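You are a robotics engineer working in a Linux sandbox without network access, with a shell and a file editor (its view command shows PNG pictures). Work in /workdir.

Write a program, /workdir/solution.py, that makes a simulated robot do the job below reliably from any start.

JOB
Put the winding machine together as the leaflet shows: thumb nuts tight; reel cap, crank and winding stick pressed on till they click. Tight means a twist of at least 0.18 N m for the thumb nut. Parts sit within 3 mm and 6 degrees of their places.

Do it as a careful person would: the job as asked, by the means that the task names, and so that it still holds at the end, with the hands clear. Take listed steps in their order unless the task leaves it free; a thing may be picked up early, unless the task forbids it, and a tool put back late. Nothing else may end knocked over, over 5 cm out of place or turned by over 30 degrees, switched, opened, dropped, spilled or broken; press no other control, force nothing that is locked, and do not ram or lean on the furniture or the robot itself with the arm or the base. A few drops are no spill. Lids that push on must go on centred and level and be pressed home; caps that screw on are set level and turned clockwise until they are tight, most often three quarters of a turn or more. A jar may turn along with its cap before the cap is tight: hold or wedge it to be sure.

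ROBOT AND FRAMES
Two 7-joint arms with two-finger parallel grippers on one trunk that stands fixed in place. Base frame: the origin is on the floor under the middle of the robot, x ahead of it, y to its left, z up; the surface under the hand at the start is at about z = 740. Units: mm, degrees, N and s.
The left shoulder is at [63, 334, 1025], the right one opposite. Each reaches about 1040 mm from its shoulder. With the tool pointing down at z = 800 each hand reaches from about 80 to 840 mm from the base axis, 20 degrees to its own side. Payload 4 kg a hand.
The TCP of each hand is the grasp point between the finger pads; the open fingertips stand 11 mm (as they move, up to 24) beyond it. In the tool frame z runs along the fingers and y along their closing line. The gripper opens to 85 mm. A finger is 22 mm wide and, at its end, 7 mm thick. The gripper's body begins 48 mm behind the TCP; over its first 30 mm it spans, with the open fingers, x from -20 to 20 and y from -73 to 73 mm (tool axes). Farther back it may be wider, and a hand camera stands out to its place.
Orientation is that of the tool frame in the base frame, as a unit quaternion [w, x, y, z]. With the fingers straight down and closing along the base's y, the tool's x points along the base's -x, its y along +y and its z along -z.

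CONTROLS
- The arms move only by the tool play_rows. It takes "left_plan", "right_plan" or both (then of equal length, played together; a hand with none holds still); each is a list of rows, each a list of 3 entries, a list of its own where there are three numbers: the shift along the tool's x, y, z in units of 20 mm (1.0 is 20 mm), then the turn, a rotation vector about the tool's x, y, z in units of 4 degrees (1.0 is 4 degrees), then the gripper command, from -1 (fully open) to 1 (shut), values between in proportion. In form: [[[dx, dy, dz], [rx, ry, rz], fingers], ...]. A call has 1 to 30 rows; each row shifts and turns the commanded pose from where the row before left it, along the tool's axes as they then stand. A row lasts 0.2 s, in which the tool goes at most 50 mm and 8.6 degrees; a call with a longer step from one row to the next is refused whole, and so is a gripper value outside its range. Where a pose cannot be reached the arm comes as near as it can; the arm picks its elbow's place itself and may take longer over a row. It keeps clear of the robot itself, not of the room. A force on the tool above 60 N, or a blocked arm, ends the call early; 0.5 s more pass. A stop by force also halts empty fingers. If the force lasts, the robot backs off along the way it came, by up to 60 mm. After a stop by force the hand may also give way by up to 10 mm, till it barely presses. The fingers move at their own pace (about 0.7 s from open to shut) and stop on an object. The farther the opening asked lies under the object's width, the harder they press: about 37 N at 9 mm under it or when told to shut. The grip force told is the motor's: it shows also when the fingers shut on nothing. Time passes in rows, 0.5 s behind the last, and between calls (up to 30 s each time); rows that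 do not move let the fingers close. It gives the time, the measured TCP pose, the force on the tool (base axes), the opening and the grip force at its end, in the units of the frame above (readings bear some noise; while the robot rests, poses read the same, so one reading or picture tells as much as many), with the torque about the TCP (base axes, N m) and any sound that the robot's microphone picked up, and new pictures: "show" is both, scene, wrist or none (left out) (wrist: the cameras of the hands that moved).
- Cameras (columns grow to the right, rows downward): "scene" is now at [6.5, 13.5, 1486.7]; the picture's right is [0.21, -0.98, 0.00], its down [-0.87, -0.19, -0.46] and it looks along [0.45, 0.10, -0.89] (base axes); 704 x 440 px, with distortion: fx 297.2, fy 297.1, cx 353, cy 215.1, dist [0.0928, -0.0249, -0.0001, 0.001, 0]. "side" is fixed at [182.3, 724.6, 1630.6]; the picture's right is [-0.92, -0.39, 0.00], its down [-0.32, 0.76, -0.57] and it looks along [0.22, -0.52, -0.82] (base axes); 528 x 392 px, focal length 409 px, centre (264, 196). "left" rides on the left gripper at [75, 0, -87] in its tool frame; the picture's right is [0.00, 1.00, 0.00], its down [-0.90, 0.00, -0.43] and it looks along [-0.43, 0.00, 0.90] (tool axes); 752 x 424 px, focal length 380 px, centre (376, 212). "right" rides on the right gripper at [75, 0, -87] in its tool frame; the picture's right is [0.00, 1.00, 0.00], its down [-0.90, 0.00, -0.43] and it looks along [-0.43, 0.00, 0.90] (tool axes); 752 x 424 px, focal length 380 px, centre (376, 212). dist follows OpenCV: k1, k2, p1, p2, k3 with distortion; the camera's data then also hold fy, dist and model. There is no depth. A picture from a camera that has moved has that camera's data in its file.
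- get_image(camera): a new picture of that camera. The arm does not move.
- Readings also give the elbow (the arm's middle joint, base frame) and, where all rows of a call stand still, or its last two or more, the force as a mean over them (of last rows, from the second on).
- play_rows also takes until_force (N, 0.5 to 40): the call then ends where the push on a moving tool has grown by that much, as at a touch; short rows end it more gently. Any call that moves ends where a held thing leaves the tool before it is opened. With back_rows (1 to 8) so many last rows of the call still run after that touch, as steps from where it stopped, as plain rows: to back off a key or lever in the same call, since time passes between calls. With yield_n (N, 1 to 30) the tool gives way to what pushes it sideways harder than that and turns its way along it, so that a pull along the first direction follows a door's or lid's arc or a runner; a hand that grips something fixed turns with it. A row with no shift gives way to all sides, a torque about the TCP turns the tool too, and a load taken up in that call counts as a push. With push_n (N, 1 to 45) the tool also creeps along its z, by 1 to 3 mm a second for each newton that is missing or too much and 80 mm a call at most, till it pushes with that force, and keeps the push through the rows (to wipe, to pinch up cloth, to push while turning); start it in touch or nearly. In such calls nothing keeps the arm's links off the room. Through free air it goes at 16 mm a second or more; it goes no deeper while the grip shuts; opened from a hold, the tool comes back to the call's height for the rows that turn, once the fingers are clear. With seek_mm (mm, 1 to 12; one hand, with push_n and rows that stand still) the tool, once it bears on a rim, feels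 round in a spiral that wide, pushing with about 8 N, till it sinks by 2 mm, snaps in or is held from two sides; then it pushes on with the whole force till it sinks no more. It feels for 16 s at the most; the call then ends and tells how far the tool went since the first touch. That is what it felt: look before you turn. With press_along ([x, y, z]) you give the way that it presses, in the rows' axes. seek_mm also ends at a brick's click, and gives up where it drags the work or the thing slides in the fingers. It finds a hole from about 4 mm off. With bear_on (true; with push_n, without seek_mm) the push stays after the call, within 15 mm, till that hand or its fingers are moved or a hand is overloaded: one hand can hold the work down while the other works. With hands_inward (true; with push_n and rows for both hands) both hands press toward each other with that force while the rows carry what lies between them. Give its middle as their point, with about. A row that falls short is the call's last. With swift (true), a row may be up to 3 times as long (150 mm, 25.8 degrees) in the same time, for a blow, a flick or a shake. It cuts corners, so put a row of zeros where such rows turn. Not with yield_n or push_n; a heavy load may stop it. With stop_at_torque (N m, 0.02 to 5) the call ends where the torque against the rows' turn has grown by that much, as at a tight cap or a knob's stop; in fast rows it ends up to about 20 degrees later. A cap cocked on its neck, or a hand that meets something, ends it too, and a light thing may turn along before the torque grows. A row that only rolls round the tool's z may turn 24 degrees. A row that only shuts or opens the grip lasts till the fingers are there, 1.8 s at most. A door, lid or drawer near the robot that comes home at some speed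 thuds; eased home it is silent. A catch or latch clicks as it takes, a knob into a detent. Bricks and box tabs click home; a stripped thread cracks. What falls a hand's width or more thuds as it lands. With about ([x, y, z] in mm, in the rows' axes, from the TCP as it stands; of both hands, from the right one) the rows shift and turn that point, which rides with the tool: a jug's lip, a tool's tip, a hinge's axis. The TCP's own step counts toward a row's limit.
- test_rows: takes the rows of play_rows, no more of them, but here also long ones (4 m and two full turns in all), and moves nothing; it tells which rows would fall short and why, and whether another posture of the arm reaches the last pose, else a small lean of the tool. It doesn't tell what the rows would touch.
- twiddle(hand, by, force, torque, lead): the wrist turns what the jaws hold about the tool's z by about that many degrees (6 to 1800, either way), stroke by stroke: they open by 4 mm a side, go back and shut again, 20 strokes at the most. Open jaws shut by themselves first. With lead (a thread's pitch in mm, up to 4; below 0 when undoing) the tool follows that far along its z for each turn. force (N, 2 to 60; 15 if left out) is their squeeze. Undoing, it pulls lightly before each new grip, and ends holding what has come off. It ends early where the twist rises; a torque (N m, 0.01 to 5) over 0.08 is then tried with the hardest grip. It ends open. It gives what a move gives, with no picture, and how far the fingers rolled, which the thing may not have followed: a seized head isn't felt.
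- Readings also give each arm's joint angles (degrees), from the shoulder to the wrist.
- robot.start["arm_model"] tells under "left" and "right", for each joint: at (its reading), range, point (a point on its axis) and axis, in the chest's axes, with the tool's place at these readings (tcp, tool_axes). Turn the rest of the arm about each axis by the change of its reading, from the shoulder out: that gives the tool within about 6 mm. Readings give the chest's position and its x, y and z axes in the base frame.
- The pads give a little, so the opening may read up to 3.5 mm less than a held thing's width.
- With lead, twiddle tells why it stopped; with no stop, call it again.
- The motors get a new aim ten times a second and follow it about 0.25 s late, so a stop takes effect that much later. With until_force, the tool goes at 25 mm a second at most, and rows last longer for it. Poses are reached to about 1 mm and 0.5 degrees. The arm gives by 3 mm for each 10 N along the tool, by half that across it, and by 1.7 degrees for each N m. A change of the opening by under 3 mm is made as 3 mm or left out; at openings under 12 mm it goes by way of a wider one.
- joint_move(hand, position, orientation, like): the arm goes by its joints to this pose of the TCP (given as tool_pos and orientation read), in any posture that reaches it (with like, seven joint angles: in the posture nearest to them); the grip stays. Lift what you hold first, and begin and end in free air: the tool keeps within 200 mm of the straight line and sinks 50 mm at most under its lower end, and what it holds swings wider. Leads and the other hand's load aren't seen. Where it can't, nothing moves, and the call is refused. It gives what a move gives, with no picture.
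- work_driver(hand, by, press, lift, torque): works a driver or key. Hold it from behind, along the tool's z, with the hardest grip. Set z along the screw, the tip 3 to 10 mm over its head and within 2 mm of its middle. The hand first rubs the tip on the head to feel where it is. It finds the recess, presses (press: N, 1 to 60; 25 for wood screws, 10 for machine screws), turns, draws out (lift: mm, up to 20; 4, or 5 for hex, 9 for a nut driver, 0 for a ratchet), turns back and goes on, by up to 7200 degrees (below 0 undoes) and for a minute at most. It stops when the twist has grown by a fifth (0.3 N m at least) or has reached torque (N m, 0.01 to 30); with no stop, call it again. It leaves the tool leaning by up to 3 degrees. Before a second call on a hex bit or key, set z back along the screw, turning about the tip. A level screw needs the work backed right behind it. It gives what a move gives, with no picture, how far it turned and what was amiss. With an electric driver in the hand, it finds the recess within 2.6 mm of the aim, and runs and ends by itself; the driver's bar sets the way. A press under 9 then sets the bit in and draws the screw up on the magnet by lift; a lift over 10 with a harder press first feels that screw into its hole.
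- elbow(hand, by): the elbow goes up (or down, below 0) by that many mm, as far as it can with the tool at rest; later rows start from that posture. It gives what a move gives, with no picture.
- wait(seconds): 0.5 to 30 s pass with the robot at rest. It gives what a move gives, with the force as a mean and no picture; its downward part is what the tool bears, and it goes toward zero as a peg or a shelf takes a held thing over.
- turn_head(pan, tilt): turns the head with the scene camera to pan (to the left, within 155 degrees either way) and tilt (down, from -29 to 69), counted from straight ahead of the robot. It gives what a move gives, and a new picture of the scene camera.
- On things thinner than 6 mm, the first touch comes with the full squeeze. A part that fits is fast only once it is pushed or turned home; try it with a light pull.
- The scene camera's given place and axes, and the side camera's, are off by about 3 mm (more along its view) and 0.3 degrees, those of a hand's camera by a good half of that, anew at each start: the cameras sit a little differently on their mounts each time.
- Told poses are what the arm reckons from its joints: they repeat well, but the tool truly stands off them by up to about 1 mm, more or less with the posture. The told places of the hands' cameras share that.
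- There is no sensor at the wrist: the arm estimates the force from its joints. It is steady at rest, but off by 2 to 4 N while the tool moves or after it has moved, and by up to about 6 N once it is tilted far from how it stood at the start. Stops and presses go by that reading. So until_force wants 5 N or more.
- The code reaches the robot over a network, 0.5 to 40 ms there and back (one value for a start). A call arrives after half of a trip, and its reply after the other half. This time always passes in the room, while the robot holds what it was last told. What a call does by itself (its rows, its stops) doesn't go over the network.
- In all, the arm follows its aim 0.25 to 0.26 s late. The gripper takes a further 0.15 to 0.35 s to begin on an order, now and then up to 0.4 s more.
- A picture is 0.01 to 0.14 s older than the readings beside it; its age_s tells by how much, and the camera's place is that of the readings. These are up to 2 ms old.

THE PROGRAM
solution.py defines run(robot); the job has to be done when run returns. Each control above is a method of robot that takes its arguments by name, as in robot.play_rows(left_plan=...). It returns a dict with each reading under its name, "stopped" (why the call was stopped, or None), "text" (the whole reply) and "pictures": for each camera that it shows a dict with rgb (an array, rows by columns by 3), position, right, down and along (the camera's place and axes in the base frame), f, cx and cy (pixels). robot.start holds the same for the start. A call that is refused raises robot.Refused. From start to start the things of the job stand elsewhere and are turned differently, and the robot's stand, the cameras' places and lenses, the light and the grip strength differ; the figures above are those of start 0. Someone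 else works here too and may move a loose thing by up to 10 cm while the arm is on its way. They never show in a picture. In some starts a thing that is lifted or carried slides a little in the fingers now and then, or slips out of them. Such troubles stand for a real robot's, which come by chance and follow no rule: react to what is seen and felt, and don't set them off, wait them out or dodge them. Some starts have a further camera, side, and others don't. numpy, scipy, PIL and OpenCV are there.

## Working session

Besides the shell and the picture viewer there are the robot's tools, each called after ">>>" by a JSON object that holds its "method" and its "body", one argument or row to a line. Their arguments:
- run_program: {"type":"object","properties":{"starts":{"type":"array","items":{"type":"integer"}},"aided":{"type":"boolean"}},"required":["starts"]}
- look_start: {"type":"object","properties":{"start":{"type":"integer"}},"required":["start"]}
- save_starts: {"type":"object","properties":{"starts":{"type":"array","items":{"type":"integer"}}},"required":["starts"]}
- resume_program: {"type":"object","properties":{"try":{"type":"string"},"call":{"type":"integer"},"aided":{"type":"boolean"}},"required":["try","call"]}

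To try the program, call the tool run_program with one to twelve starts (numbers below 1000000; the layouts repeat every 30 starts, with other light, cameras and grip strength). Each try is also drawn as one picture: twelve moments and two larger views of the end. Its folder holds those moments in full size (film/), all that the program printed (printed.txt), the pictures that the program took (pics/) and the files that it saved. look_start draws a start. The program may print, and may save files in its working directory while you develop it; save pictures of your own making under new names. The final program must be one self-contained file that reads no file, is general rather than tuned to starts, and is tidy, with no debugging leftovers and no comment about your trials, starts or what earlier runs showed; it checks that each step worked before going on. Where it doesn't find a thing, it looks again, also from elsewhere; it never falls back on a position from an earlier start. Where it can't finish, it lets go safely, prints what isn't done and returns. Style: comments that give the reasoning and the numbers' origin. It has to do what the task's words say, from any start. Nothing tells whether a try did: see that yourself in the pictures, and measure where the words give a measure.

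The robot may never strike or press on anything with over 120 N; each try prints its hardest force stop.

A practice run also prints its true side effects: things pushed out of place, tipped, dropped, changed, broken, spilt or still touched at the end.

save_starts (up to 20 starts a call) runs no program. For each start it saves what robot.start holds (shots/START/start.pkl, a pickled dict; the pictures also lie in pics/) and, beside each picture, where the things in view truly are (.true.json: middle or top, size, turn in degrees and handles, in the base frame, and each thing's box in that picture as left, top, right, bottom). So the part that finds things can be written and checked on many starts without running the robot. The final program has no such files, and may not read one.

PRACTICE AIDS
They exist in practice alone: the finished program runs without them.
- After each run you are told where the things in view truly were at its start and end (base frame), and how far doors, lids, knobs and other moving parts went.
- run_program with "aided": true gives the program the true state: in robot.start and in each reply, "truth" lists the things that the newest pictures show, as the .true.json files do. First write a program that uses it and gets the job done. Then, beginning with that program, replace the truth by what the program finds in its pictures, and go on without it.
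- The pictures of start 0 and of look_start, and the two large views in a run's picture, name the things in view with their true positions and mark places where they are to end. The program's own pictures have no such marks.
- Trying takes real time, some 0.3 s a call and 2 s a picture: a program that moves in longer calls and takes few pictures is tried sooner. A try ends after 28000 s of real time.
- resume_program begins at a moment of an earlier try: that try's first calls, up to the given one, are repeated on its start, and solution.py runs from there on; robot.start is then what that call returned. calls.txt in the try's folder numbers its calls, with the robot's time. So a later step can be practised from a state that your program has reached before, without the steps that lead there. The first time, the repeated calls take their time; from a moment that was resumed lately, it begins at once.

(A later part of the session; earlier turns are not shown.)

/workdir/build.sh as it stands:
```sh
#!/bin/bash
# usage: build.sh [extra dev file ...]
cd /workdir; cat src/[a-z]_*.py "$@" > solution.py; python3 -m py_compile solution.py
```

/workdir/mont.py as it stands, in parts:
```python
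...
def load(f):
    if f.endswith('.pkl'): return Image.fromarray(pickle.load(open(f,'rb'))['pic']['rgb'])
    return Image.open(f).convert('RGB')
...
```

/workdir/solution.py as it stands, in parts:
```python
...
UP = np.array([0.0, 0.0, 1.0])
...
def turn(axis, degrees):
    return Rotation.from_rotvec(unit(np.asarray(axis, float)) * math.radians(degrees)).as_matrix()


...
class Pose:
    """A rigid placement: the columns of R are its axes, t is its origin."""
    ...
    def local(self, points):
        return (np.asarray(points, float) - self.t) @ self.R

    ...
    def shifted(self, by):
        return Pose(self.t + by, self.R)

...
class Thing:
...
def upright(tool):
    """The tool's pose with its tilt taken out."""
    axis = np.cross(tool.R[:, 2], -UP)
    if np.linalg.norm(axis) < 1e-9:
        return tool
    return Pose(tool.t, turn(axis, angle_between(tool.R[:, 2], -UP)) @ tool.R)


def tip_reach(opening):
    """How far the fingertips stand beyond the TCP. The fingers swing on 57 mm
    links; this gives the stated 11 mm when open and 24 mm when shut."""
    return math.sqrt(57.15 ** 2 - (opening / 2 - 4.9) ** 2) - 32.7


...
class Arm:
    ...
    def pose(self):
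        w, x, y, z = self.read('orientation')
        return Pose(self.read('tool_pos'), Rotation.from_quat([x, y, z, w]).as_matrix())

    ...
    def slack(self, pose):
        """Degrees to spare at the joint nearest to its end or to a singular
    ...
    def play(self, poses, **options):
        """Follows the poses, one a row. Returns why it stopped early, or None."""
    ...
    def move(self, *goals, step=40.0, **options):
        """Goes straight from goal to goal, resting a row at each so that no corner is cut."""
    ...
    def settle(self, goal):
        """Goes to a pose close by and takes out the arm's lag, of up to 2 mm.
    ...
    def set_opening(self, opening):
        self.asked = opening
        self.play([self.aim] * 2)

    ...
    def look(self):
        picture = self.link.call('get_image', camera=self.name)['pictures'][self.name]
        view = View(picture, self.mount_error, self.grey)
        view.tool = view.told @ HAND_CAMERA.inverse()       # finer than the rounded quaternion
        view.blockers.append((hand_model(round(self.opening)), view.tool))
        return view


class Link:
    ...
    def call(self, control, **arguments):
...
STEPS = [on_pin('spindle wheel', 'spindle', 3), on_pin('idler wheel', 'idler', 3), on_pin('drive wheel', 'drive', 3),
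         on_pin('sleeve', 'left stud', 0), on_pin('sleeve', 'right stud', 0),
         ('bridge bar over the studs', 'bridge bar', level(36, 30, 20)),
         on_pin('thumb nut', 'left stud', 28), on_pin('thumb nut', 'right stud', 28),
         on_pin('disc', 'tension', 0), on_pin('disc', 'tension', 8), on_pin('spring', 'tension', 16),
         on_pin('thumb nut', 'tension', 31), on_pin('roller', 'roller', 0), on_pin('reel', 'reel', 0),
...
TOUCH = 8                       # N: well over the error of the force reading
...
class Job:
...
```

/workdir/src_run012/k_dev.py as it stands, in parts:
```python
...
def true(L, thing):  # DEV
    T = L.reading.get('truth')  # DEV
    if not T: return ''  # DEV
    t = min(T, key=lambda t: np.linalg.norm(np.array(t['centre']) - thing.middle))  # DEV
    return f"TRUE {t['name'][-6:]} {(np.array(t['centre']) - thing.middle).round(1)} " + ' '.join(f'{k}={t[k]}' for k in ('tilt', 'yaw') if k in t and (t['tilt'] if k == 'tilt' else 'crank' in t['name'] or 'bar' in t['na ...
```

```bash
cd /workdir && ls runs | tail -30 && cat stats.py && for s in 139 134 162; do echo == $s; sed -n '/> crank/,/> stick/p' runs/013_start$s/log.txt | cut -c1-260 | tail -40; done
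```

```text
011_start90
011_start91
011_start92
011_start93
011_start94
011_start95
011_start96
011_start97
011_start98
012_start120
012_start121
012_start124
012_start125
012_start126
012_start128
012_start131
012_start132
012_start133
013_start129
013_start130
013_start134
013_start135
013_start137
013_start138
013_start139
013_start140
013_start141
013_start142
013_start162
013_start163
import sys,re,glob,numpy as np
def vec(s): return np.array([float(x) for x in s.split()])
for d in sorted(glob.glob(f'runs/{sys.argv[1]}_*'),key=lambda d:int(d.split('start')[1])):
    L=open(d+'/log.txt').read().split('\n'); kind='';o=[];seeks=[]
    for l in L:
        w=l.split()
        if len(w)<2: continue
        V=[vec(x) for x in re.findall(r'\[([-\d. ]+)\]',l)]
        if w[1]=='>': kind=' '.join(w[2:4]).replace(' left','').replace(' right','')[:7]+('*' if 'prepare' in l else ''); o+= [f'{kind}'] if 'prepare' in l else []
        elif w[1]=='see':
            if float(w[2])<.45: o.append(f'{kind} see {w[2]}')
        elif w[1]=='hover' and 'TRUE' in l and 'stick' not in kind:
            if np.linalg.norm(V[0][:2])>1.6 or abs(V[0][2])>2.5: o.append(f'{kind} hoverr {V[0]}')
        elif w[1]=='seek': seeks.append(kind)
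        elif w[1]=='seen':
            s=float(l.split(']')[1].split()[1])
            if s<.55 or abs(V[0][2])>2.8: o.append(f'{kind} seen {V[0][2]} {s}')
        elif w[1]=='TROUBLE': o.append(f'{w[0]}!'+' '.join(w[2:])[:60])
        elif w[1]=='END': o.append(' '.join(w[1:]))
    print(d.split('start')[1],'; '.join(o),'| seeks',','.join(seeks))
== 139
 507 > crank left prepare worth 10.8 tilt 90 hand [36.  21.8 33.4] 55 t 1385.9
 511  see 0.44 [0.62, 0.55] [ 0.7 -1.3 -0.8] [-1.4  0.2 -0.4] TRUE  crank [-0.8 -0.9  1. ] tilt=90 yaw=120.0
 513     astray [-0.1 -2.4 -2.3] [ 0.2 -0.  -0.4]
 520  grip 14.7 [ 1.1  0.2 -1.6] [-0.2  0.  -0.9]
 522     astray [ 2.1 -1.5  3.4] [ 0.1  0.  -0.1]
 524    slides [0.67 0.65 0.36 0.33] [ 0.5 -0.   0.4]
 524    hover 14.7 TRUE  crank [ 0.4 -1.1 -0.3] tilt=2 yaw=179.0
 528  down [-0.3  0.1  2.8] [ 2.   0.3 -0.3] stops so far: 1, the hardest at 111 N | stopped in row 5 (left hand): the force on the tool changed by as much as was asked; the commanded pose now li
 530 > crank right direct worth 10.9 tilt 1 hand [ 0.   0.  25.8] 0 t 1424.1
 535  see 0.58 [0.7, 0.73] [-2.1  1.9 -0.2] [2.8 3.9 2.4] TRUE  crank [ 0.5 -0.6  0.5] tilt=4 yaw=-178.0
 540  grip 20.0 [-0.1 -0.3  0.8] [-0.1  0.  -0.2]
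 543    slides [0.46 0.36 0.36 0.36] [-0.4 -0.1 -1.7]
 543    hover 20.0 TRUE  crank [ 1.2 -1.6 -0.6] tilt=3 yaw=-85.0
 543  plate [-0.3  1.1  0.2] 0.89
 547  down [ 0.3 -0.6  1.3] [-1.2 -0.6  2.2] stops so far: 1, the hardest at 111 N | stopped in row 9 (right hand): the force on the tool changed by as much as was asked; the commanded pose now l
 548   press 16 [ 0.5  0.2 -0.9] [-4.2 -3.1 16.4] 20.0 stops so far: 1, the hardest at 111 N
 549   ease [-1.4 -1.1  4.5] 20.0 stops so far: 1, the hardest at 111 N
 556   top [0.2 0.1 0. ] [-1.  -0.5  4.2]
 557   press 25 [ 0.2  1.  -0.4] [-5.4 -3.4 25.4] 0.0 stops so far: 1, the hardest at 111 N
 558    HEARD snap
 558   press 35 [-0.1 -0.4 -1. ] [-4.7 -3.1 35.9] 0.0 heard: snap | stops so far: 1, the hardest at 111 N
 559   ease [-1.3  0.3  4.4] 0.0 stops so far: 1, the hardest at 111 N
 562  seen [0.6 0.2 0.4] 5.2 0.74 0.75 seat TRUE  crank [ 2.5 -2.9 -1.2] tilt=2 yaw=-84.0
 562 > stick right direct worth 13.2 tilt 0 hand [ 0.   0.  26.2] 0 t 1483.1
== 134
 440 > crank right prepare worth 15.1 tilt 90 hand [-5.  20.7  6.8] 90 t 1271.3
 445  see 0.5 [0.73, 0.7] [ 0.6 -0.9 -0.5] [-0.8 -0.5 -0.3] TRUE  crank [-0.7  0.8  0.6] tilt=90 yaw=-113.0
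 450  grip 13.9 [-1.3  1.1  0.2] [-0.   0.  -0.5]
 453    slides [0.73 0.72 0.52 0.42] [-0.9 -0.2 -0. ]
 453    hover 13.9 TRUE  crank [0.3 1.5 0.7] tilt=89 yaw=-91.0
 457  down [0.2 0.4 0.2] [-2.8  0.4  6. ] 
 459 > crank left prepare worth 12.3 tilt 90 hand [36.  21.7 37. ] 55 t 1305.2
 464  see 0.46 [0.68, 0.65] [-0.6  1.2  0.2] [3.7 3.2 0.5] TRUE  crank [ 0.4 -0.4  0.5] tilt=90 yaw=-89.0
 469  grip 14.9 [-1.  -0.2  0.6] [-0.1  0.  -0. ]
 473    slides [0.7  0.69 0.43 0.3 ] [ 0.3 -0.2  0.5]
 473    hover 14.9 TRUE  crank [ 0.4 -1.9 -0.4] tilt=4 yaw=-177.0
 477  down [-0.3  0.2  2.8] [-1.1  0.1 -0.2] stopped in row 5 (left hand): the force on the tool changed by as much as was asked; the commanded pose now li
 479 > crank right direct worth 12.7 tilt 1 hand [ 0.   0.  25.8] 0 t 1343.0
 484  see 0.63 [0.81, 0.75] [-0.6 -1.3  0.9] [1.6 3.6 1.4] TRUE  crank [ 0.1  0.3 -0.5] tilt=4 yaw=-178.0
 489  grip 20.1 [-1.3  2.2  0.8] [-0.1  0.  -0.1]
 492    slides [0.74 0.7  0.49 0.43] [ 0.1  0.2 -0.8]
 492    hover 20.1 TRUE  crank [-0.5 -0.3 -1.1] tilt=1 yaw=-91.0
 492  plate [ 0.2 -0.2  0.2] 0.86
 496  down [-0.3 -0.1  1.5] [-1.1  1.3  1.7] stopped in row 9 (right hand): the force on the tool changed by as much as was asked; the commanded pose now l
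 497   press 16 [ 0.5  0.3 -0.6] [-4.6  1.1 16.1] 20.1 
 498   ease [-1.2  1.6  4. ] 20.1 
 504     astray [-0.1 -0.6  2.8] [ 0.6 -0.2  0. ]
 505   top [0.5 0.6 0.4] [-0.7  1.9  2.4]
 506   press 25 [ 0.4  0.6 -0.7] [-5.1  0.1 24.6] 0.0 
 507    HEARD snap
 507   press 35 [-0.8 -0.2 -0.9] [-3.4 -0.1 34.9] 0.0 heard: snap
 508   ease [0.  2.8 5.1] 0.0 
 509     astray [-1.5 -1.8  3.4] [ 0.2 -0.4 -0. ]
 512  seen [ 0.7 -0.1  1. ] 3.7 0.72 0.7 seat TRUE  crank [ 0.7 -2.7 -1.2] tilt=3 yaw=-87.0
 512 > stick right direct worth 14.3 tilt 0 hand [ 0.   0.  26.2] 0 t 1401.4
== 162
 435 > crank right prepare worth 14.6 tilt 98 hand [ 6.3 21.7  6.8] 90 t 1264.8
 440  see 0.33 [0.51, 0.56] [ 1.3 -0.2  2.3] [-2.  -0.2  0.2] TRUE  crank [-2.8  0.8 -1.2] tilt=100 yaw=43.0
 440 TROUBLE the crank is not where it was seen
 484     astray [1.5 0.7 2.6] [-0.2 -0.1 -0.1]
 559 found crank [ 329. -423.  753.] 100 0.46
 559 > crank right prepare worth 14.7 tilt 100 hand [ 6.3 21.7  6.8] 90 t 1535.8
 563  see 0.37 [0.55, 0.57] [1.4 0.  2.2] [-2.1 -0.1  0.6] TRUE  crank [-2.4  0.5 -1. ] tilt=100 yaw=43.0
 568  grip 13.9 [-0.5 -0.7 -0.5] [0.  0.  0.3]
 571    slides [0.51 0.45 0.45 0.36] [-0.6  0.4 -0.6]
 571    hover 13.9 TRUE  crank [-1.  -1.1  0.2] tilt=89 yaw=90.0
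 575  down [ 0.   2.1 -0.2] [ 0.4 -0.2  2.1] stopped in row 5 (right hand): the force on the tool changed by as much as was asked; the commanded pose now l
 577 > crank left prepare worth 12.0 tilt 90 hand [36.  21.7 37. ] 55 t 1592.3
 582  see 0.49 [0.65, 0.68] [ 0.6 -0.9  0.4] [-3.6 -1.2 -0.3] TRUE  crank [-1.1  0.6  1. ] tilt=90 yaw=89.0
 587  grip 14.8 [ 1.7 -0.6  1. ] [-0.4  0.   0.4]
 589     astray [-0.  -1.   0.4] [ 0.4 -0.5 -0.2]
 591    slides [0.68 0.67 0.39 0.27] [ 0.9 -0.3  0.4]
 591    hover 14.8 TRUE  crank [-0.5 -1.9  0.4] tilt=3 yaw=-176.0
 592     astray [0.1 0.7 0. ] [-0.1  0.7  0.2]
 595  down [ 0.3 -0.   2.4] [ 4.4 -4.4  0.3] stopped in row 5 (left hand): the force on the tool changed by as much as was asked; the commanded pose now li
 597 > crank left direct worth 10.5 tilt 1 hand [ 0.   0.  25.8] 0 t 1630.2
 601  see 0.59 [0.76, 0.68] [-1.1  0.1  0.9] [2.1 3.  2.2] TRUE  crank [-0.  -0.4 -0.4] tilt=4 yaw=-177.0
 606  grip 20.1 [3.6 0.1 0.4] [ 0.1  0.  -0. ]
 609    slides [0.66 0.65 0.5  0.45] [-0.3 -0.3  0. ]
 609    hover 20.1 TRUE  crank [-0.6  0.1 -0.5] tilt=2 yaw=-88.0
 609  plate [-0.1  0.   0.3] 0.79
 613  down [0.7 0.1 0.5] [2.7 0.7 3.9] 
 614   press 16 [ 0.1  0.1 -0.5] [ 2.8  1.6 14. ] 20.1 
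 615   ease [ 5.8 -1.1  2.2] 20.1 
 616     astray [ 1.1 -1.   3.4] [-0.1  0.6  0. ]
 622   top [-0.2  0.1  0.3] [3.5 0.  1.8]
 623    HEARD snap
 623   press 25 [ 0.   0.  -1.5] [ 0.   2.6 24.2] 0.0 heard: snap
 624   ease [ 3.4 -0.3  3.5] 0.0 
 625     astray [ 1.1 -0.6  2.8] [-0.1 -0.1 -0. ]
 628  seen [ 0.8 -0.3  0.9] 3.5 0.68 0.59 seat TRUE  crank [ 0.8 -3.  -2.3] tilt=3 yaw=-87.0
 628 > stick left direct worth 13.0 tilt 1 hand [ 0.   0.  26.2] 0 t 1681.4
```

```bash
cd /workdir && cat dev.py t_crank.py; ls runs/013_start139 | head; grep -n "111\|stopped" runs/013_start139/log.txt | cut -c1-250 | head -20
```

```text
"""dev helpers: exec the sources into this namespace"""
import glob,pickle,json,sys,time,os
for _f in sorted(glob.glob('/workdir/src/[a-y]_*.py')): exec(compile(open(_f).read(),_f,'exec'))
from PIL import Image
def PK(f): return pickle.load(open(f,'rb'))['pic']
def overlay(view,items,box=None,sc=3,gain=1.3,pad=14):
    """items: (model,pose[,colour])"""
    pts=[(view.project(view.edges(it[0],it[1])[0]),view.edges(it[0],it[1])[2],it[2] if len(it)>2 else (0,255,0)) for it in items]
    if box is None:
        c=view.project(items[0][1](items[0][0].skin)); box=(*(c.min(0)-pad),*(c.max(0)+pad))
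    x0,y0,x1,y1=[int(v) for v in box]; x0=min(max(x0,0),view.size[0]-8);y0=min(max(y0,0),view.size[1]-8);x1=max(min(x1,view.size[0]),x0+8);y1=max(min(y1,view.size[1]),y0+8)
    im=np.clip(view.rgb[y0:y1,x0:x1]*gain,0,255).astype('uint8')
    im=cv2.resize(im,None,fx=sc,fy=sc,interpolation=cv2.INTER_CUBIC)
    for uv,w,col in pts:
        for (u,v),ww in zip(uv,w):
            cv2.circle(im,(int(((u-x0+.5)*sc-.5)*16),int(((v-y0+.5)*sc-.5)*16)),16 if sc>1.5 else 8,col if ww==1 else (255,0,255),-1,cv2.LINE_AA,4)
    return np.ascontiguousarray(im[::-1,::-1]) if view.dist is None else im
def sheet(ims,out='/tmp/m.png',width=1600):
    x=y=h=0;pos=[]
    for m in ims:
        if x+m.shape[1]>width and x: x=0;y+=h;h=0
        pos.append((x,y));x+=m.shape[1]+2;h=max(h,m.shape[0]+2)
    W=np.zeros((y+h,max(p[0]+m.shape[1] for p,m in zip(pos,ims)),3),'uint8')
    for (x,y),m in zip(pos,ims): W[y:y+m.shape[0],x:x+m.shape[1]]=m
    Image.fromarray(W).save(out)
def label(im,s):
    im=np.ascontiguousarray(im)
    for i,t in enumerate(s.split('\n')): cv2.putText(im,t,(2,12+13*i),0,0.42,(255,255,0),1,cv2.LINE_AA)
    return im
def PIC(f):
    """picture dict from a run's png"""
    d=json.load(open(f[:-4]+'.json')); d={k:(np.array(v) if isinstance(v,list) else v) for k,v in d.items()}
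    d['rgb']=np.array(Image.open(f).convert('RGB')); return d
def WV(f,mount=Pose(),opening=85):
    v=View(PIC(f),mount); v.tool=v.told@HAND_CAMERA.inverse(); v.blockers.append((hand_model(opening),v.tool)); return v
def survey_of(run,hand):
    c=pickle.load(open(f'{run}/cal.pkl','rb'))[hand]
    fs=sorted(glob.glob(f'{run}/pics/*_{hand}.png'))[1:]
    m=Pose(*c['mount'])
    return [WV(f,m) for f in fs],Pose(*c['plate']),Pose(*c['tray'])
def tune(build,params,cases,free,steps=(1,.5,.25),rounds=2):
    """coordinate ascent on edge support; cases: [pose,views]"""
    def score(p,refit=True):
        m=build(**p); s=0
        for c in cases:
            q=fit(m,c[0],c[1],free,(2,1.5)); s+=edge_support(m,q,c[1])
        return s/len(cases)
    for st in steps:
        for _ in range(rounds):
            m=build(**params)
            for c in cases: c[0]=fit(m,c[0],c[1],free)
            best=score(params)
            for k in params:
                for d in (st,-st):
                    moved=False
                    while True:
                        p=dict(params); p[k]+=d; s=score(p)
                        if s>best+1e-4: best=s;params=p;moved=True
                        else: break
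                    if moved: break
            print(st,round(best,3),params,flush=True)
    return params
NAMES = {'drive wheel': 'drive wheel', 'idler wheel': 'idler wheel', 'spindle wheel': 'spindle wheel', 'spacer sleeve': 'sleeve', 'bridge bar': 'bridge bar', 'tension disc': 'disc',
         'tension spring': 'spring', 'strip reel': 'reel', 'guide roller': 'roller', 'thumb nut': 'thumb nut', 'reel cap': 'cap', 'hand crank': 'crank'}
TRUTH=pickle.load(open('/workdir/truth30.pkl','rb'))
def truth_of(run): return [dict(t,kind=NAMES[t['name']]) for t in TRUTH[int(run.split('start')[1])%30]]
RUNS=sorted(glob.glob('/workdir/runs/00[79]_*'))
def load_sweeps(run):
  sweeps=[];known=[]
  for hand in ('left','right'):
    V,plate,tr=survey_of(run,hand); V=V[3:7]; side=1 if hand=='left' else -1
    tray=locate(FELT,Pose([*tr.t[:2],745],tr.R),V)
    g=tray(np.stack([*np.meshgrid(np.linspace(-110,110,20),np.linspace(-120,120,20)),np.zeros((20,20))],-1).reshape(-1,3))
    g=np.median(np.vstack([log_colour(sample(v.rgb,v.project(g[v.sees(g)])[None])[0]) for v in V if v.sees(g).any()]),0)
    for v in V: v.grey=g
    def floor(plan,tray=tray):
        q=(plan-tray.t[:2])@tray.R[:2,:2]; return np.where((np.abs(q)<(128,143)).all(-1),745.,740.)
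    c=tray([(-side*x,y,0) for x in (-150,270) for y in (-170,200)])
    sweeps.append(Sweep(V,c.min(0),c.max(0),floor)); known+=[Thing('tray',tray,RIM),Thing('plate',plate,PLATE)]
  return sweeps,known,plate
def show(th,V,n=2,sc=3):
    V2=[v for v in V if v.sees(th.pose(th.model.skin)).mean()>.5][:n]
    return [label(overlay(v,[(th.model,th.pose)],sc=sc,pad=16),f'{th.kind} t{th.tilt:.0f}\n{th.score:.2f} e{edge_support(th.model,th.pose,[v]):.2f} c{colour_support(th.model,th.pose,[v]):.2f}') for v in V2]
def load_full(run):
  """sweeps of a full-job run (3 plate + 5 tray pictures per arm)"""
  sweeps=[];known=[]; cf=run+'/cal2.pkl'; cache=pickle.load(open(cf,'rb')) if os.path.exists(cf) else {}
  L=[l for l in open(run+'/log.txt') if ' plate left' in l or ' plate right' in l or ' tray ' in l]
  num=lambda s:[float(x) for x in s.replace('[',' ').replace(']',' ').split()[3:]]
  for hand in ('left','right'):
    side=1 if hand=='left' else -1; fs=sorted(glob.glob(f'{run}/pics/*_{hand}.png'))[1:9]
    if hand not in cache:
      p=num([l for l in L if 'plate '+hand in l][0]); t=num([l for l in L if 'tray '+hand in l][0])
      m,plate,_=calibrate([WV(f) for f in fs[:3]],level(*p[3:7]))
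      V=[WV(f,m) for f in fs[3:]]
      tray=max([locate(FELT,level(t[0],t[1],745,y),V) for y in (-98,-90,-82)],key=lambda q:edge_support(FELT,q,V))
      cache[hand]=[(x.t,x.R) for x in (m,plate,tray)]; pickle.dump(cache,open(cf,'wb'))
    m,plate,tray=[Pose(*x) for x in cache[hand]]; V=[WV(f,m) for f in fs[3:]]
    felt=tray([(x,y,0) for x in range(-110,111,11) for y in range(-120,121,12)])
    g=np.median(log_colour(np.vstack([sample(v.rgb,v.project(felt)[None])[0][v.sees(felt)] for v in V])),0)
    for v in V: v.grey=g
    def floor(plan,tray=tray):
        q=(plan-tray.t[:2])@tray.R[:2,:2]; return np.where((np.abs(q)<(128,143)).all(-1),tray.t[2],740.)
    c=tray([(-side*(x+30),y,0) for x in (-180,240) for y in (-170,200)])
    sweeps.append(Sweep(V,c.min(0),c.max(0),floor)); known+=[Thing('tray',tray,RIM),Thing('plate',plate,PLATE)]
  return sweeps,known,plate
def load_any(run): return load_sweeps(run) if os.path.exists(run+'/cal.pkl') else load_full(run)
RUNS+=sorted(glob.glob('/workdir/runs/010_*'))
# collect the close looks at the crank with truth-based start poses
from dev import *
import re
def mount_of(run,hand):
    cf=run+f'/m_{hand}.pkl'
    if not os.path.exists(cf):
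        L=[l for l in open(run+'/log.txt') if ' plate '+hand in l][0]; p=[float(x) for x in L.replace('[',' ').replace(']',' ').split()[3:]]
        fs=sorted(glob.glob(f'{run}/pics/*_{hand}.png'))[1:9]
        m,plate,_=calibrate([WV(f) for f in fs[:3]],level(*p[3:7]))
        t=[float(x) for x in [l for l in open(run+'/log.txt') if ' tray '+hand in l][0].replace('[',' ').replace(']',' ').split()[3:6]]
        V=[WV(f,m) for f in fs[3:]]; felt=np.array([(t[0]+x,t[1]+y,745) for x in range(-100,101,11) for y in range(-100,101,12)],float)
        g=np.median(log_colour(np.vstack([sample(v.rgb,v.project(felt)[None])[0][v.sees(felt)] for v in V])),0)
        pickle.dump((m.t,m.R,g,plate.t,plate.R),open(cf,'wb'))
    t,R,g,pt,pR=pickle.load(open(cf,'rb')); return Pose(t,R),g,Pose(pt,pR)
def pic_index(run):
    calls=[int(l.split()[0]) for l in open(run+'/calls.txt') if 'get_image' in l or 'turn_head' in l]
    fs=[f for f in sorted(glob.glob(run+'/pics/*.png'),key=lambda f:int(os.path.basename(f).split('_')[0])) if not os.path.basename(f).startswith('000')]
    return dict(zip(calls,fs))
def looks(run,kind='crank'):
    """(call, hand, views, log line) of each close look"""
    hand=None;out=[]
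    for l in open(run+'/log.txt'):
        w=l.split()
        if w[1]=='>': k=' '.join(w[2:]); cur=k.startswith(kind); hand='left' if ' left ' in l else 'right'; mode='direct' if 'direct' in l else 'prep'
        if w[1]=='see' and cur:
            m,g,_=mount_of(run,hand); fs=[f for c,f in pic_index(run).items() if c<=int(w[0])][-2:]
            V=[WV(f,m,26) for f in fs]
            for v in V: v.grey=g
            out.append((int(w[0]),hand,V,l,mode))
    return out
if __name__=='__main__':
    cases=[]
    for run in sorted(glob.glob('runs/01[23]_*'))[int(sys.argv[1])::int(sys.argv[2])]:
        for call,hand,V,l,mode in looks(run):
            c=V[0].tool((55,0,115)); tr=re.search(r'TRUE  crank \[(.*)\]( tilt=(\d+))? yaw=(.*)',l)
            tilt,yaw=int(tr.group(3) or 0),float(tr.group(4)); best=None
            stances=[ways_to_rest('crank')[k].stance for k in ((0,) if tilt<20 else (1,2))]
            for st in stances:
                for dz in (0,) if tilt>20 else (0,6):
                    floor=745 if c[2]>751 else 740
                    th=Thing('crank',level(*c[:2],c[2]-st(MODELS['crank'].middle)[2],yaw)@st).measure(V,3,(8,5,3,2,1.5)).polish(V,8)
                    if not best or th.score>best.score: best=th
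            cases.append((run,call,hand,best.pose.t,best.pose.R,tilt,yaw)); p=best.pose
            print(run[-3:],call,hand,tilt,yaw,'|',round(best.score,2),round(best.tilt),round(heading(p.R[:,0])),'pitch',round(90-angle_between(p.R[:,0],UP),1),best.middle.round(1),flush=True)
    pickle.dump(cases,open(f'/tmp/crank{sys.argv[1]}.pkl','wb'))
calls.txt
film
film.png
log.txt
m_left.pkl
m_right.pkl
pics
printed.txt
solution.py
13:  54  down [ 1.1  0.1 14.2] [ 0.  -0.3  2.1] stopped in row 7 (right hand): the force on the tool changed by as much as was asked; the commanded pose now l
14:  55  seek [ 1.2 -0.   0.7] [ 0.4 -1.2  1.2] the right tool went since the first touch: [-0.9, -1.5, 0.3] | stopped in row 3 (right hand): it sank and bears again, or is held from two sides; the commanded pose is now t
22:  73  down [ 0.4  0.4 14.1] [-0.1 -2.3  2. ] stopped in row 7 (right hand): the force on the tool changed by as much as was asked; the commanded pose now l
23:  74  seek [ 1.2 -0.2 -0.7] [-0.8 -1.3  1.4] the right tool went since the first touch: [-0.6, -0.3, -14.0] | stopped in row 3 (right hand): it sank and bears again, or is held from two sides; the commanded pose is now t
31:  96  down [ 1.  -0.3 -0.5] [-0.3 -1.1  3.1] stopped in row 13 (right hand): the force on the tool changed by as much as was asked; the commanded pose now 
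46: 134 travel stopped [ 504. -117.  774.] [ 508. -111.  784.] stops so far: 1, the hardest at 111 N | stopped in row 2 (left hand): the force on the tool passed its limit at 111 N (the readings are from after the
47: 134 TROUBLE the left arm was stopped on its way (stopped in row 2 (left hand): the force on the tool passed its limit at 111 N (the readings are from after the stop); the commanded pose is now the measured one)
50: 140  down [ 0.  -0.4 -2.4] [0.  0.  1.6] stops so far: 1, the hardest at 111 N
60: 185  down [-0.1 -0.2 -1.2] [ 1.8 -1.1  5.2] stops so far: 1, the hardest at 111 N
67: 203  down [ 0.3 -0.2 -0.3] [2.3 2.9 4.4] stops so far: 1, the hardest at 111 N
75: 223  down [-0.3  0.3  0. ] [ 0.  -0.9  1.5] stops so far: 1, the hardest at 111 N | stopped in row 18 (right hand): the force on the tool changed by as much as was asked; the commanded pose now 
83: 243  down [ 0.4 -0.1  6.8] [1.  0.  0.4] stops so far: 1, the hardest at 111 N | stopped in row 8 (left hand): the force on the tool changed by as much as was asked; the commanded pose now li
84: 244   twiddle 0.2 [0.  0.3 0.2] 38.9 33.0 stops so far: 1, the hardest at 111 N | fingers rolled: 700.0 | strokes: 6 473.0
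85: 249   twiddle 0.2 [ 0.4 -0.3  0.5] 38.4 30.7 stops so far: 1, the hardest at 111 N | fingers rolled: 700.0 | strokes: 6 538.6
86: 254   twiddle 0.2 [ 0.  -0.7 -0. ] 38.4 29.3 stops so far: 1, the hardest at 111 N | fingers rolled: 700.0 | strokes: 6 603.1
87: 259   twiddle 0.2 [-0.4 -0.5 -0.1] 38.4 104.3 stops so far: 1, the hardest at 111 N | fingers rolled: 66.0 | strokes: 3 | stopped: the twist at the wrist rose to the torque asked for 621.9
88: 262   twiddle 0.33 [0.  0.6 0.1] 38.4 50.8 stops so far: 1, the hardest at 111 N | fingers rolled: 1.0 | strokes: 2 | stopped: the twist at the wrist rose to the torque asked for 638.2
99: 288  down [ 0.9 -0.4 10.5] [ 0.1 -0.8  2.3] stops so far: 1, the hardest at 111 N | stopped in row 6 (right hand): the force on the tool changed by as much as was asked; the commanded pose now l
100: 289  seek [ 1.3 -0.4  6.9] [-1.2 -0.7  2.2] the right tool went since the first touch: [-0.1, -1.0, -3.5] | stops so far: 1, the hardest at 111 N | stopped in row 3 (right hand): it sank and bears again, or is held from two sides; the commanded 
101: 290   twiddle 0.2 [-0.8 -0.5  1. ] 38.4 -82.5 stops so far: 1, the hardest at 111 N | fingers rolled: 700.0 | strokes: 5 735.5
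```

```bash
cd /workdir && for d in runs/01[23]_*; do echo "$(basename $d) $(grep 'plate right' $d/log.txt | head -1 | sed 's/.*\] //') | $(sed -n '/> crank.*direct/,/> stick/p' $d/log.txt | grep -c ' top ') | $(grep 'seat TRUE  crank' $d/log.txt | tail -1 | cut -c1-120)"; done; cat runs/013_start139/printed.txt | head -40
```

```text
012_start120 -89.94 0.81 | 0 |  462  seen [-0.5  0.7 -0.1] 0.1 0.74 0.77 seat TRUE  crank [ 0.5  0.3 -1. ] yaw=-89.0
012_start121 -89.98 0.79 | 0 |  468  seen [0.5 0.  1.1] -0.8 0.7 0.79 seat TRUE  crank [-1.5 -3.  -1.3] tilt=3 yaw=-91.0
012_start124 -89.99 0.82 | 1 |  458  seen [ 1.2 -0.3  0.9] 0.0 0.66 0.68 seat TRUE  crank [-0.2  0.3 -1. ] yaw=-90.0
012_start125 -89.91 0.82 | 0 |  434  seen [ 0.2 -0.3 -0. ] 0.4 0.76 0.64 seat TRUE  crank [-0.  -1.5 -1.3] tilt=1 yaw=-90.0
012_start126 -89.86 0.81 | 1 |  466  seen [0.1 0.4 0.5] -0.6 0.65 0.63 seat TRUE  crank [ 0.4 -4.  -2.1] tilt=5 yaw=-91.0
012_start128 -90.06 0.82 | 1 |  444  seen [ 1.4  0.3 -1.5] -0.6 0.54 0.79 seat TRUE  crank [ 0.1 -3.4 -0.9] tilt=3 yaw=-90.0
012_start131 -90.12 0.78 | 1 |  489  seen [ 0.6 -0.4  0. ] -0.4 0.67 0.63 seat TRUE  crank [-0.4 -3.6 -1. ] tilt=2 yaw=-91.0
012_start132 -89.88 0.81 | 0 | 
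012_start133 -90.04 0.8 | 0 | 
013_start129 -89.96 0.79 | 1 |  519  seen [-0.1  0.2  0.5] 0.5 0.77 0.75 seat TRUE  crank [ 0.1 -1.3 -1.1] tilt=1 yaw=-89.0
013_start130 -89.92 0.86 | 0 |  516  seen [ 0.7 -0.   0.7] 0.0 0.74 0.6 seat TRUE  crank [-0.3 -1.3 -1. ] tilt=2 yaw=-91.0
013_start134 -90.09 0.81 | 1 |  512  seen [ 0.7 -0.1  1. ] 3.7 0.72 0.7 seat TRUE  crank [ 0.7 -2.7 -1.2] tilt=3 yaw=-87.0
013_start135 -90.02 0.77 | 0 |  511  seen [ 0.5 -0.1  0.8] -0.3 0.69 0.7 seat TRUE  crank [ 0.8 -3.7 -1.3] tilt=3 yaw=-91.0
013_start137 -90.1 0.84 | 1 |  553  seen [ 0.4 -0.   0.2] 1.1 0.76 0.67 seat TRUE  crank [ 0.5 -2.  -1. ] tilt=2 yaw=-89.0
013_start138 -90.15 0.78 | 1 |  560  seen [-0.1 -0.3 -0.4] -0.0 0.76 0.69 seat TRUE  crank [-0.6  0.3 -1. ] yaw=-91.0
013_start139 -89.83 0.83 | 1 |  562  seen [0.6 0.2 0.4] 5.2 0.74 0.75 seat TRUE  crank [ 2.5 -2.9 -1.2] tilt=2 yaw=-84.0
013_start140 -89.84 0.83 | 1 |  496  seen [ 0.1 -0.4  0.7] -0.1 0.75 0.6 seat TRUE  crank [ 0.4 -1.3 -1.2] tilt=1 yaw=-91.0
013_start141 -89.87 0.81 | 1 |  501  seen [ 0.5 -0.5  1.1] -0.3 0.72 0.71 seat TRUE  crank [ 0.8 -2.9 -2.1] tilt=3 yaw=-90.0
013_start142 -89.83 0.79 | 1 |  480  seen [ 0.8 -0.5  0.2] 0.7 0.68 0.67 seat TRUE  crank [ 1.  -2.2 -1.1] tilt=3 yaw=-90.0
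013_start162 -90.29 0.8 | 1 |  628  seen [ 0.8 -0.3  0.9] 3.5 0.68 0.59 seat TRUE  crank [ 0.8 -3.  -2.3] tilt=3 yaw=-87.0
013_start163 -89.98 0.83 | 0 |  479  seen [ 0.1  0.5 -0.5] 1.0 0.76 0.65 seat TRUE  crank [-0.6 -0.2 -1. ] yaw=-90.0
Trying again: the left arm was stopped on its way (stopped in row 2 (left hand): the force on the tool passed its limit at 111 N (the readings are from after the stop); the commanded pose is now the measured one).
Trying again: the sleeve is not where it was seen.
END 17 1524.9 wall 3166
```

```bash
cd /workdir && python3 -c "
import json
d=json.load(open('shots/0/pics/000_scene.true.json')) if False else None
import glob
print(glob.glob('shots/0/pics/*'))
f=[x for x in glob.glob('shots/0/pics/*true*')][0]
d=json.load(open(f))
print(type(d))
for t in (d if isinstance(d,list) else d.get('things',d)):
    print(t)
" | cut -c1-300; ls start0/pics
```

```text
['shots/0/pics/000_scene.png', 'shots/0/pics/000_left.json', 'shots/0/pics/000_left.png', 'shots/0/pics/000_side.true.json', 'shots/0/pics/000_scene.json', 'shots/0/pics/000_scene.true.json', 'shots/0/pics/000_right.true.json', 'shots/0/pics/000_right.png', 'shots/0/pics/000_left.true.json', 'shots/
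<class 'dict'>
{'name': 'drive wheel', 'centre': [430.0, -332.0, 768.0], 'size': [56.0, 56.0, 47.0], 'yaw': -89.0, 'tilt': 0, 'foot_top_z': [745.0, 792.0], 'box': [311, 69, 328, 87]}
{'name': 'idler wheel', 'centre': [429.0, -252.0, 752.0], 'size': [38.0, 38.0, 14.0], 'yaw': -89.0, 'tilt': 0, 'foot_top_z': [745.0, 759.0], 'box': [306, 90, 318, 101]}
{'name': 'spindle wheel', 'centre': [427.0, -182.0, 768.0], 'size': [24.0, 24.0, 47.0], 'yaw': -89.0, 'tilt': 0, 'foot_top_z': [745.0, 792.0], 'box': [301, 99, 309, 114]}
{'name': 'spacer sleeve', 'centre': [392.0, 534.0, 750.0], 'size': [18.0, 18.0, 20.0], 'yaw': 127.0, 'tilt': 0, 'foot_top_z': [740.0, 760.0], 'box': [203, 327, 212, 338]}
{'name': 'spacer sleeve', 'centre': [526.0, 272.0, 755.0], 'size': [18.0, 18.0, 20.0], 'yaw': -91.0, 'tilt': 0, 'foot_top_z': [745.0, 765.0], 'box': [204, 209, 212, 219]}
{'name': 'bridge bar', 'centre': [519.0, -255.0, 761.0], 'size': [200.0, 28.0, 8.0], 'yaw': -89.0, 'tilt': 0, 'foot_top_z': [757.0, 765.0], 'box': [270, 64, 300, 107]}
{'name': 'tension disc', 'centre': [462.0, 333.0, 749.0], 'size': [26.0, 26.0, 8.0], 'yaw': -91.0, 'tilt': 0, 'foot_top_z': [745.0, 753.0], 'box': [214, 239, 225, 249]}
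{'name': 'tension disc', 'centre': [461.0, 273.0, 749.0], 'size': [26.0, 26.0, 8.0], 'yaw': -91.0, 'tilt': 0, 'foot_top_z': [745.0, 753.0], 'box': [226, 220, 236, 229]}
{'name': 'tension spring', 'centre': [401.0, 274.0, 753.0], 'size': [13.0, 13.0, 16.0], 'yaw': -91.0, 'tilt': 0, 'foot_top_z': [745.0, 761.0], 'box': [250, 228, 255, 236]}
{'name': 'strip reel', 'centre': [509.0, 422.0, 758.0], 'size': [50.0, 50.0, 26.0], 'yaw': -91.0, 'tilt': 0, 'foot_top_z': [745.0, 771.0], 'box': [173, 254, 196, 279]}
{'name': 'guide roller', 'centre': [463.0, 528.0, 752.0], 'size': [20.0, 20.0, 24.0], 'yaw': 5.0, 'tilt': 0, 'foot_top_z': [740.0, 764.0], 'box': [174, 310, 185, 323]}
{'name': 'thumb nut', 'centre': [321.0, 388.0, 752.0], 'size': [26.0, 26.0, 14.0], 'yaw': 74.0, 'tilt': 0, 'foot_top_z': [745.0, 759.0], 'box': [259, 278, 270, 290]}
{'name': 'thumb nut', 'centre': [342.0, 335.0, 752.0], 'size': [26.0, 26.0, 14.0], 'yaw': -91.0, 'tilt': 0, 'foot_top_z': [745.0, 759.0], 'box': [259, 256, 271, 267]}
{'name': 'thumb nut', 'centre': [341.0, 275.0, 752.0], 'size': [26.0, 26.0, 14.0], 'yaw': -91.0, 'tilt': 0, 'foot_top_z': [745.0, 759.0], 'box': [270, 235, 280, 246]}
{'name': 'reel cap', 'centre': [429.0, 424.0, 753.0], 'size': [18.0, 18.0, 16.0], 'yaw': -91.0, 'tilt': 0, 'foot_top_z': [745.0, 761.0], 'box': [211, 276, 219, 286]}
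{'name': 'hand crank', 'centre': [303.0, -346.0, 754.0], 'size': [54.0, 20.0, 36.0], 'yaw': -69.0, 'tilt': 90, 'foot_top_z': [742.0, 766.0], 'box': [353, 80, 364, 93]}
000_left.json
000_left.png
000_right.json
000_right.png
000_scene.json
000_scene.png
000_side.json
000_side.png
```

```bash
cd /workdir && sed -n '540,566p' runs/013_start139/calls.txt | cut -c1-150; sed -n '/> crank.*direct/,/> stick/p' runs/012_start126/log.txt | cut -c1-200; sed -n '/> crank.*direct/,/> stick/p' runs/013_start135/log.txt | cut -c1-200; sed -n '/> crank.*direct/,/> stick/p' runs/012_start121/log.txt | cut -c1-200;  sed -n '/> crank.*direct/,/> stick/p' runs/013_start138/log.txt | cut -c1-200; cat x3.py | head -40
```

```text
540 1446.2 s play_rows
541 1448.2 s play_rows
542 1453.1 s play_rows
543 1453.1 s get_image
544 1454.6 s play_rows
545 1455.7 s play_rows
546 1456.8 s play_rows
547 1459.0 s play_rows
548 1461.2 s play_rows
549 1463.7 s play_rows
550 1465.0 s play_rows
551 1466.7 s play_rows
552 1468.0 s play_rows
553 1469.3 s play_rows
554 1470.5 s play_rows
555 1471.6 s play_rows
556 1473.3 s play_rows
557 1475.4 s play_rows
558 1477.5 s play_rows
559 1480.0 s play_rows
560 1481.6 s play_rows
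561 1483.1 s play_rows
562 1483.1 s get_image
563 1485.9 s play_rows
564 1486.0 s get_image
565 1487.7 s play_rows
566 1487.7 s get_image
 436 > crank left direct worth 11.7 tilt 1 hand [ 0.   0.  25.8] 0 t 1323.1
 440  see 0.61 [0.79, 0.73] [-1.5  0.2  0.6] [1.1 4.  0.7] TRUE  crank [ 0.  -0.7 -0.5] tilt=4 yaw=-180.0
 445  grip 20.1 [-1.2  0.4  1.3] [ 0.5  0.  -0.1]
 448    slides [0.73 0.69 0.49 0.44] [ 0.4  0.  -1.4]
 448    hover 20.1 TRUE  crank [ 0.4 -1.6 -1.5] tilt=1 yaw=-89.0
 448  plate [-0.1 -0.2  0.1] 0.86
 451     astray [-0.7  0.  -2.1] [ 0.3 -0.5 -0.3]
 452  down [0.5 0.4 1.4] [-1.5  0.6  7. ] 
 453   press 16 [ 0.4 -0.1 -0.4] [-3.1  1.6 14.8] 20.1 
 455     astray [ 0.8 -0.9  9.8] [0. 0. 0.]
 460   top [ 0.5  0.7 -0.1] [-1.6 -1.5  2.5]
 461    HEARD snap
 461   press 25 [ 0.1 -0.1 -1.2] [-5.   0.9 24.2] 0.0 heard: snap
 462   press 45 [-0.9  0.7 -0.5] [-5.4  0.7 44. ] 0.0 
 464     astray [ 2.9 -2.  23.9] [ 0.7  0.2 -0.2]
 466  seen [0.1 0.4 0.5] -0.6 0.65 0.63 seat TRUE  crank [ 0.4 -4.  -2.1] tilt=5 yaw=-91.0
 466 > stick right direct worth 13.9 tilt 0 hand [ 0.   0.  26.2] 0 t 1372.1
 487 > crank right direct worth 14.2 tilt 1 hand [ 0.   0.  25.8] 0 t 1353.1
 491  see 0.53 [0.76, 0.66] [-1.4  2.8  0.2] [-0.2  3.8  3.4] TRUE  crank [-0.  -0.6 -0. ] tilt=4 yaw=-179.0
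 499  grip 20.0 [-2.2 -1.1 -0.3] [-0.9  0.  -0.6]
 502    slides [0.68 0.66 0.58 0.44] [ 0.6 -0.1 -0.6]
 502    hover 20.0 TRUE  crank [ 0.9 -1.3 -0.4] tilt=1 yaw=-90.0
 502  plate [-0.3 -0.1  0.3] 0.8
 506  down [0.5 0.7 0.6] [-1.2 -2.   6.4] 
 507    HEARD snap
 507   press 16 [ 0.3  0.2 -0.9] [-4.4 -3.  16.5] 20.0 heard: snap
 508   ease [-0.4 -0.9  4.1] 20.0 
 509     astray [-0.2 -1.6  2.8] [ 0.5 -0.   0.5]
 511  seen [ 0.5 -0.1  0.8] -0.3 0.69 0.7 seat TRUE  crank [ 0.8 -3.7 -1.3] tilt=3 yaw=-91.0
 511 > stick right direct worth 14.3 tilt 0 hand [ 0.   0.  26.2] 0 t 1393.7
 447 > crank right direct worth 13.7 tilt 1 hand [ 0.   0.  25.8] 0 t 1374.8
 451  see 0.58 [0.78, 0.71] [0.7 1.5 0. ] [-0.5  3.7  2. ] TRUE  crank [-1.3  0.1  0.2] tilt=4 yaw=180.0
 456  grip 20.0 [0.2 0.1 1.3] [ 0.4  0.  -0.1]
 459    slides [0.7  0.49 0.46 0.4 ] [-1.  -0.  -1.4]
 459    hover 20.0 TRUE  crank [-0.8 -0.4 -0.8] tilt=2 yaw=-90.0
 459  plate [ 0.1 -0.   0.3] 0.87
 463  down [0.1 0.2 8.9] [-1.5 -0.3  1.6] stopped in row 7 (right hand): the force on the tool changed by as much as was asked; the commanded pose now l
 464  seek [-0.3 -0.7  1.3] [-0.8 -0.5  1.9] the right tool went since the first touch: [-1.1, 0.0, -7.9] | stopped in row 3 (right hand): it sank and bears again, or is held from two sides; the comma
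 465    HEARD snap
 465   press 16 [-0.3 -0.1 -1.5] [-4.6 -0.8 14.7] 20.0 heard: snap
 467     astray [-0.4 -0.2  9.8] [ 0.5 -0.  -0. ]
 468  seen [0.5 0.  1.1] -0.8 0.7 0.79 seat TRUE  crank [-1.5 -3.  -1.3] tilt=3 yaw=-91.0
 468 > stick right direct worth 14.2 tilt 0 hand [ 0.   0.  26.2] 0 t 1411.4
 521 > crank right direct worth 12.9 tilt 1 hand [ 0.   0.  25.8] 0 t 1406.8
 523     astray [1.6 1.8 4.8] [-0.2 -0.3  0.2]
 527  see 0.58 [0.76, 0.66] [ 0.1 -3.7  0. ] [ 1.3  3.9 -2.3] TRUE  crank [-1.4  0.8  0.1] tilt=4 yaw=178.0
 527 TROUBLE the crank lies a little otherwise than it was seen
 527 > crank right direct worth 12.7 tilt 5 hand [ 0.   0.  26.8] 0 t 1421.1
 531  see 0.53 [0.77, 0.68] [-0.4 -0.7 -0.4] [-2.2  0.2  1.1] TRUE  crank [-1.1  1.   0.4] tilt=4 yaw=178.0
 536  grip 20.0 [-1.6 -0.3 -1.1] [-0.4  0.  -0.5]
 539    slides [0.74 0.68 0.5  0.43] [ 0.6  0.2 -1.4]
 539    hover 20.0 TRUE  crank [-0.9 -0.5 -1.2] tilt=2 yaw=-92.0
 539  plate [-0.1  0.4  0. ] 0.82
 543  down [-1.   0.1  2.3] [-2.4 -0.1  4.4] 
 544   press 16 [ 0.5  0.3 -0.3] [-6.1 -0.5 15.2] 20.0 
 545   ease [-2.1 -0.1  3.9] 20.0 
 547     astray [-0.6 -0.6  4.8] [0. 0. 0.]
 553   top [ 0.6 -0.3  0.2] [-1.6 -0.9  1.1]
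 554   press 25 [ 1.   0.1 -0.8] [-5.4 -2.2 25.3] 0.0 
 555    HEARD snap
 555   press 35 [-0.4  0.4 -1. ] [-5.6 -2.7 34. ] 0.0 heard: snap
 556   ease [-0.1 -0.3  5.3] 0.0 
 557     astray [-1.1 -2.2  4.6] [ 0.4 -0.1 -0.2]
 560  seen [-0.1 -0.3 -0.4] -0.0 0.76 0.69 seat TRUE  crank [-0.6  0.3 -1. ] yaw=-91.0
 560 > stick right direct worth 14.3 tilt 0 hand [ 0.   0.  26.2] 0 t 1473.1

import pickle
NAMES = {'drive wheel': 'drive wheel', 'idler wheel': 'idler wheel', 'spindle wheel': 'spindle wheel', 'spacer sleeve': 'sleeve', 'bridge bar': 'bridge bar', 'tension disc': 'disc',
         'tension spring': 'spring', 'strip reel': 'reel', 'guide roller': 'roller', 'thumb nut': 'thumb nut', 'reel cap': 'cap', 'hand crank': 'crank'}
GRIP = {'spindle wheel': (12, 18), 'drive wheel': (12, 18), 'idler wheel': (38, 3), 'sleeve': (18, 4), 'bridge bar': (28, 0), 'thumb nut': (25.5, 4), 'disc': (26, 1.5), 'spring': (13, 3),
        'roller': (20, 1.5), 'reel': (50, 1.5), 'cap': (18, 2.5), 'stick': (28, 3), 'crank': (19, 2)}
STEPS = [('spindle wheel', 'spindle', 3, 20), ('idler wheel', 'idler', 3, 20), ('drive wheel', 'drive', 3, 20), ('sleeve', 'left stud', 0, 41), ('sleeve', 'right stud', 0, 41), ('bridge bar', None, 20, 50),
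         ('thumb nut', 'left stud', 28, 41), ('thumb nut', 'right stud', 28, 41), ('disc', 'tension', 0, 45), ('disc', 'tension', 8, 45), ('spring', 'tension', 16, 45), ('thumb nut', 'tension', 32, 45),
         ('roller', 'roller', 0, 29), ('reel', 'reel', 0, 39), ('cap', 'reel', 26, 39), ('crank', 'drive', 36, 50), ('stick', 'spindle', 34, 50)]
def short(L):
    t = L.reading['text']
    return ' | '.join(l for l in t.split('\n') if not l.startswith(('left_', 'right_', 't:', 'chest', 'head', 'truth')))[:400]
def run(robot):
    L = Link(robot); A = {n: Arm(L, n) for n in ('left', 'right')}
    scene = View(robot.start['pictures']['scene'])
    plate, c = find_patch(scene, greenness, (280, 130), (560, 0, 748), 350, range(-120, -59, 3))
    things = {}
    for t in TRUTH:
        k = NAMES[t['name']]; p = level(*t['centre'][:2], t['foot_top_z'][0], t['yaw'])
        things[(k, *t['centre'])] = [k, p @ level(-17, 0, 0) if k == 'crank' else p]
    things = list(things.values())
    tray = find_patch(scene, greyness, (240, 266), plate((310, -10, -3)), 90, range(-114, -65, 2))[0]
    things.append(['stick', [p for k, p in things if k == 'crank'][0] @ level(-72, 8, 0)])
    for n, a in A.items():
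        a.take_posture(Pose((380, 380 * a.side, 1080), pointing_down(90 * a.side)))
    for n, a in A.items():
        a.park = Pose((350, 450 * a.side, 980), pointing_down(90 * a.side))
        a.move(a.park); views = []
        for yaw in (20, 110, 200):
            R = pointing_down(yaw * a.side)
            a.move(a.within_reach(Pose(plate.t * [1, 1, 0] + 865 * UP + 10 * R[:, 0], R)), rest=3)
            views.append(a.look())
        a.mount_error, a.plate, sup = calibrate(views, plate)
        print(n, a.mount_error.t.round(1), a.plate.t.round(1), round(heading(a.plate.R[:, 0]), 2), round(sup, 2))
        a.move(a.park)
    pickle.dump({n: dict(mount=(a.mount_error.t, a.mount_error.R), plate=(a.plate.t, a.plate.R), tray=(tray.t, tray.R)) for n, a in A.items()}, open('cal.pkl', 'wb'))
    mounted = []; last = None
    def at(p, z): return Pose([p.t[0], p.t[1], z], p.R)
    def settle(a, goal):
        for _ in range(2):
```

```bash
cd /workdir && python3 - <<'E'
import pickle,numpy as np
t,R,g,pt,pR=pickle.load(open('runs/013_start139/m_right.pkl','rb'))
open('x4_head.py','w').write(f"\nMT,MR,GREY,PT,PR={t.tolist()},{R.tolist()},{g.tolist()},{pt.tolist()},{pR.tolist()}\n")
print(pt)
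E
cat > x4.py <<'E'
def P(job, tag):
    L = job.link; arm = job.bench.arms[1]
    arm.look()
    out = []
    for t in L.reading['truth']:
        if any(k in t['name'] for k in ('crank', 'drive', 'idler', 'bar')):
            out.append(f"{t['name'].split()[0]} {arm.plate.local(t['centre']).round(1)} t{t['tilt']} y{t['yaw']}")
    print(tag, arm.force, arm.opening, ' | '.join(out).replace('  ', ' '))
def run(robot):
    job = Job(robot); bench = job.bench; arm = bench.arms[1]; L = job.link
    arm.mount_error, arm.grey = Pose(MT, MR), np.array(GREY)
    for a in bench.arms: a.plate = Pose(PT, PR)
    bench.mounted = [(k, s) for _, k, s in STEPS[:15]]
    bench.arms[0].aim = bench.arms[0].parking
    arm.asked = 0
    goal = arm.plate @ STEPS[15][2]; thing = Thing('crank', goal)
    print('nominal', arm.plate.local(thing.middle))
    P(job, 'start')
    hand = arm.pose
    arm.play([arm.aim] * 8, push_n=16, yield_n=4); P(job, 'p16')
    arm.play([arm.aim] * 10, push_n=5); P(job, 'ease')
    arm.set_opening(29); P(job, 'open')
    arm.move(arm.aim.shifted(45 * UP), step=15); P(job, 'up')
    top = thing.pose(13.5 * UP)
    above = Pose(top + (tip_reach(0) + 8) * UP, upright(arm.aim).R); clear = arm.aim
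    arm.set_opening(0); arm.settle(above)
    arm.move(arm.aim.shifted(-9 * UP), step=2.5, until_force=TOUCH); P(job, 'touch')
    for f in (25, 35, 45):
        if not L.clicks:
            arm.play([arm.aim] * 8, push_n=f, yield_n=4); P(job, f'p{f} {L.clicks}')
    arm.play([arm.aim] * 10, push_n=5); P(job, 'ease')
    arm.move(clear, step=15); P(job, 'up')
    L.call('wait', seconds=5); P(job, 'wait')
    # regrip hub at nominal
    arm.set_opening(29)
    g = Pose(goal(25.8 * UP), upright(hand).R)
    arm.settle(g.shifted(20 * UP)); arm.settle(g); P(job, 'around')
    arm.set_opening(0); P(job, 'grip')
    arm.set_opening(29); P(job, 'open')
    arm.move(clear, step=15); P(job, 'up')
    # knob, closing along the crank
    arm.set_opening(24)
    g = Pose(goal((36, 0, 22 + tip_reach(14))), turn(UP, -90) @ upright(hand).R)
    print('slack', arm.slack(g))
    if arm.slack(g) < 3: g = Pose(g.t, turn(UP, 180) @ g.R)
    arm.move(g.shifted(40 * UP)); arm.settle(g.shifted(20 * UP)); arm.settle(g); P(job, 'around knob')
    arm.set_opening(0); P(job, 'grip')
    arm.set_opening(24); P(job, 'open')
    arm.move(g.shifted(30 * UP), step=15); P(job, 'up')
    L.call('wait', seconds=10); P(job, 'wait')
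E
cp solution.py /tmp/sol_013.py; ./build.sh x4_head.py x4.py && echo ok
```

```text
[476.51381897  10.97205387 750.        ]
ok
```

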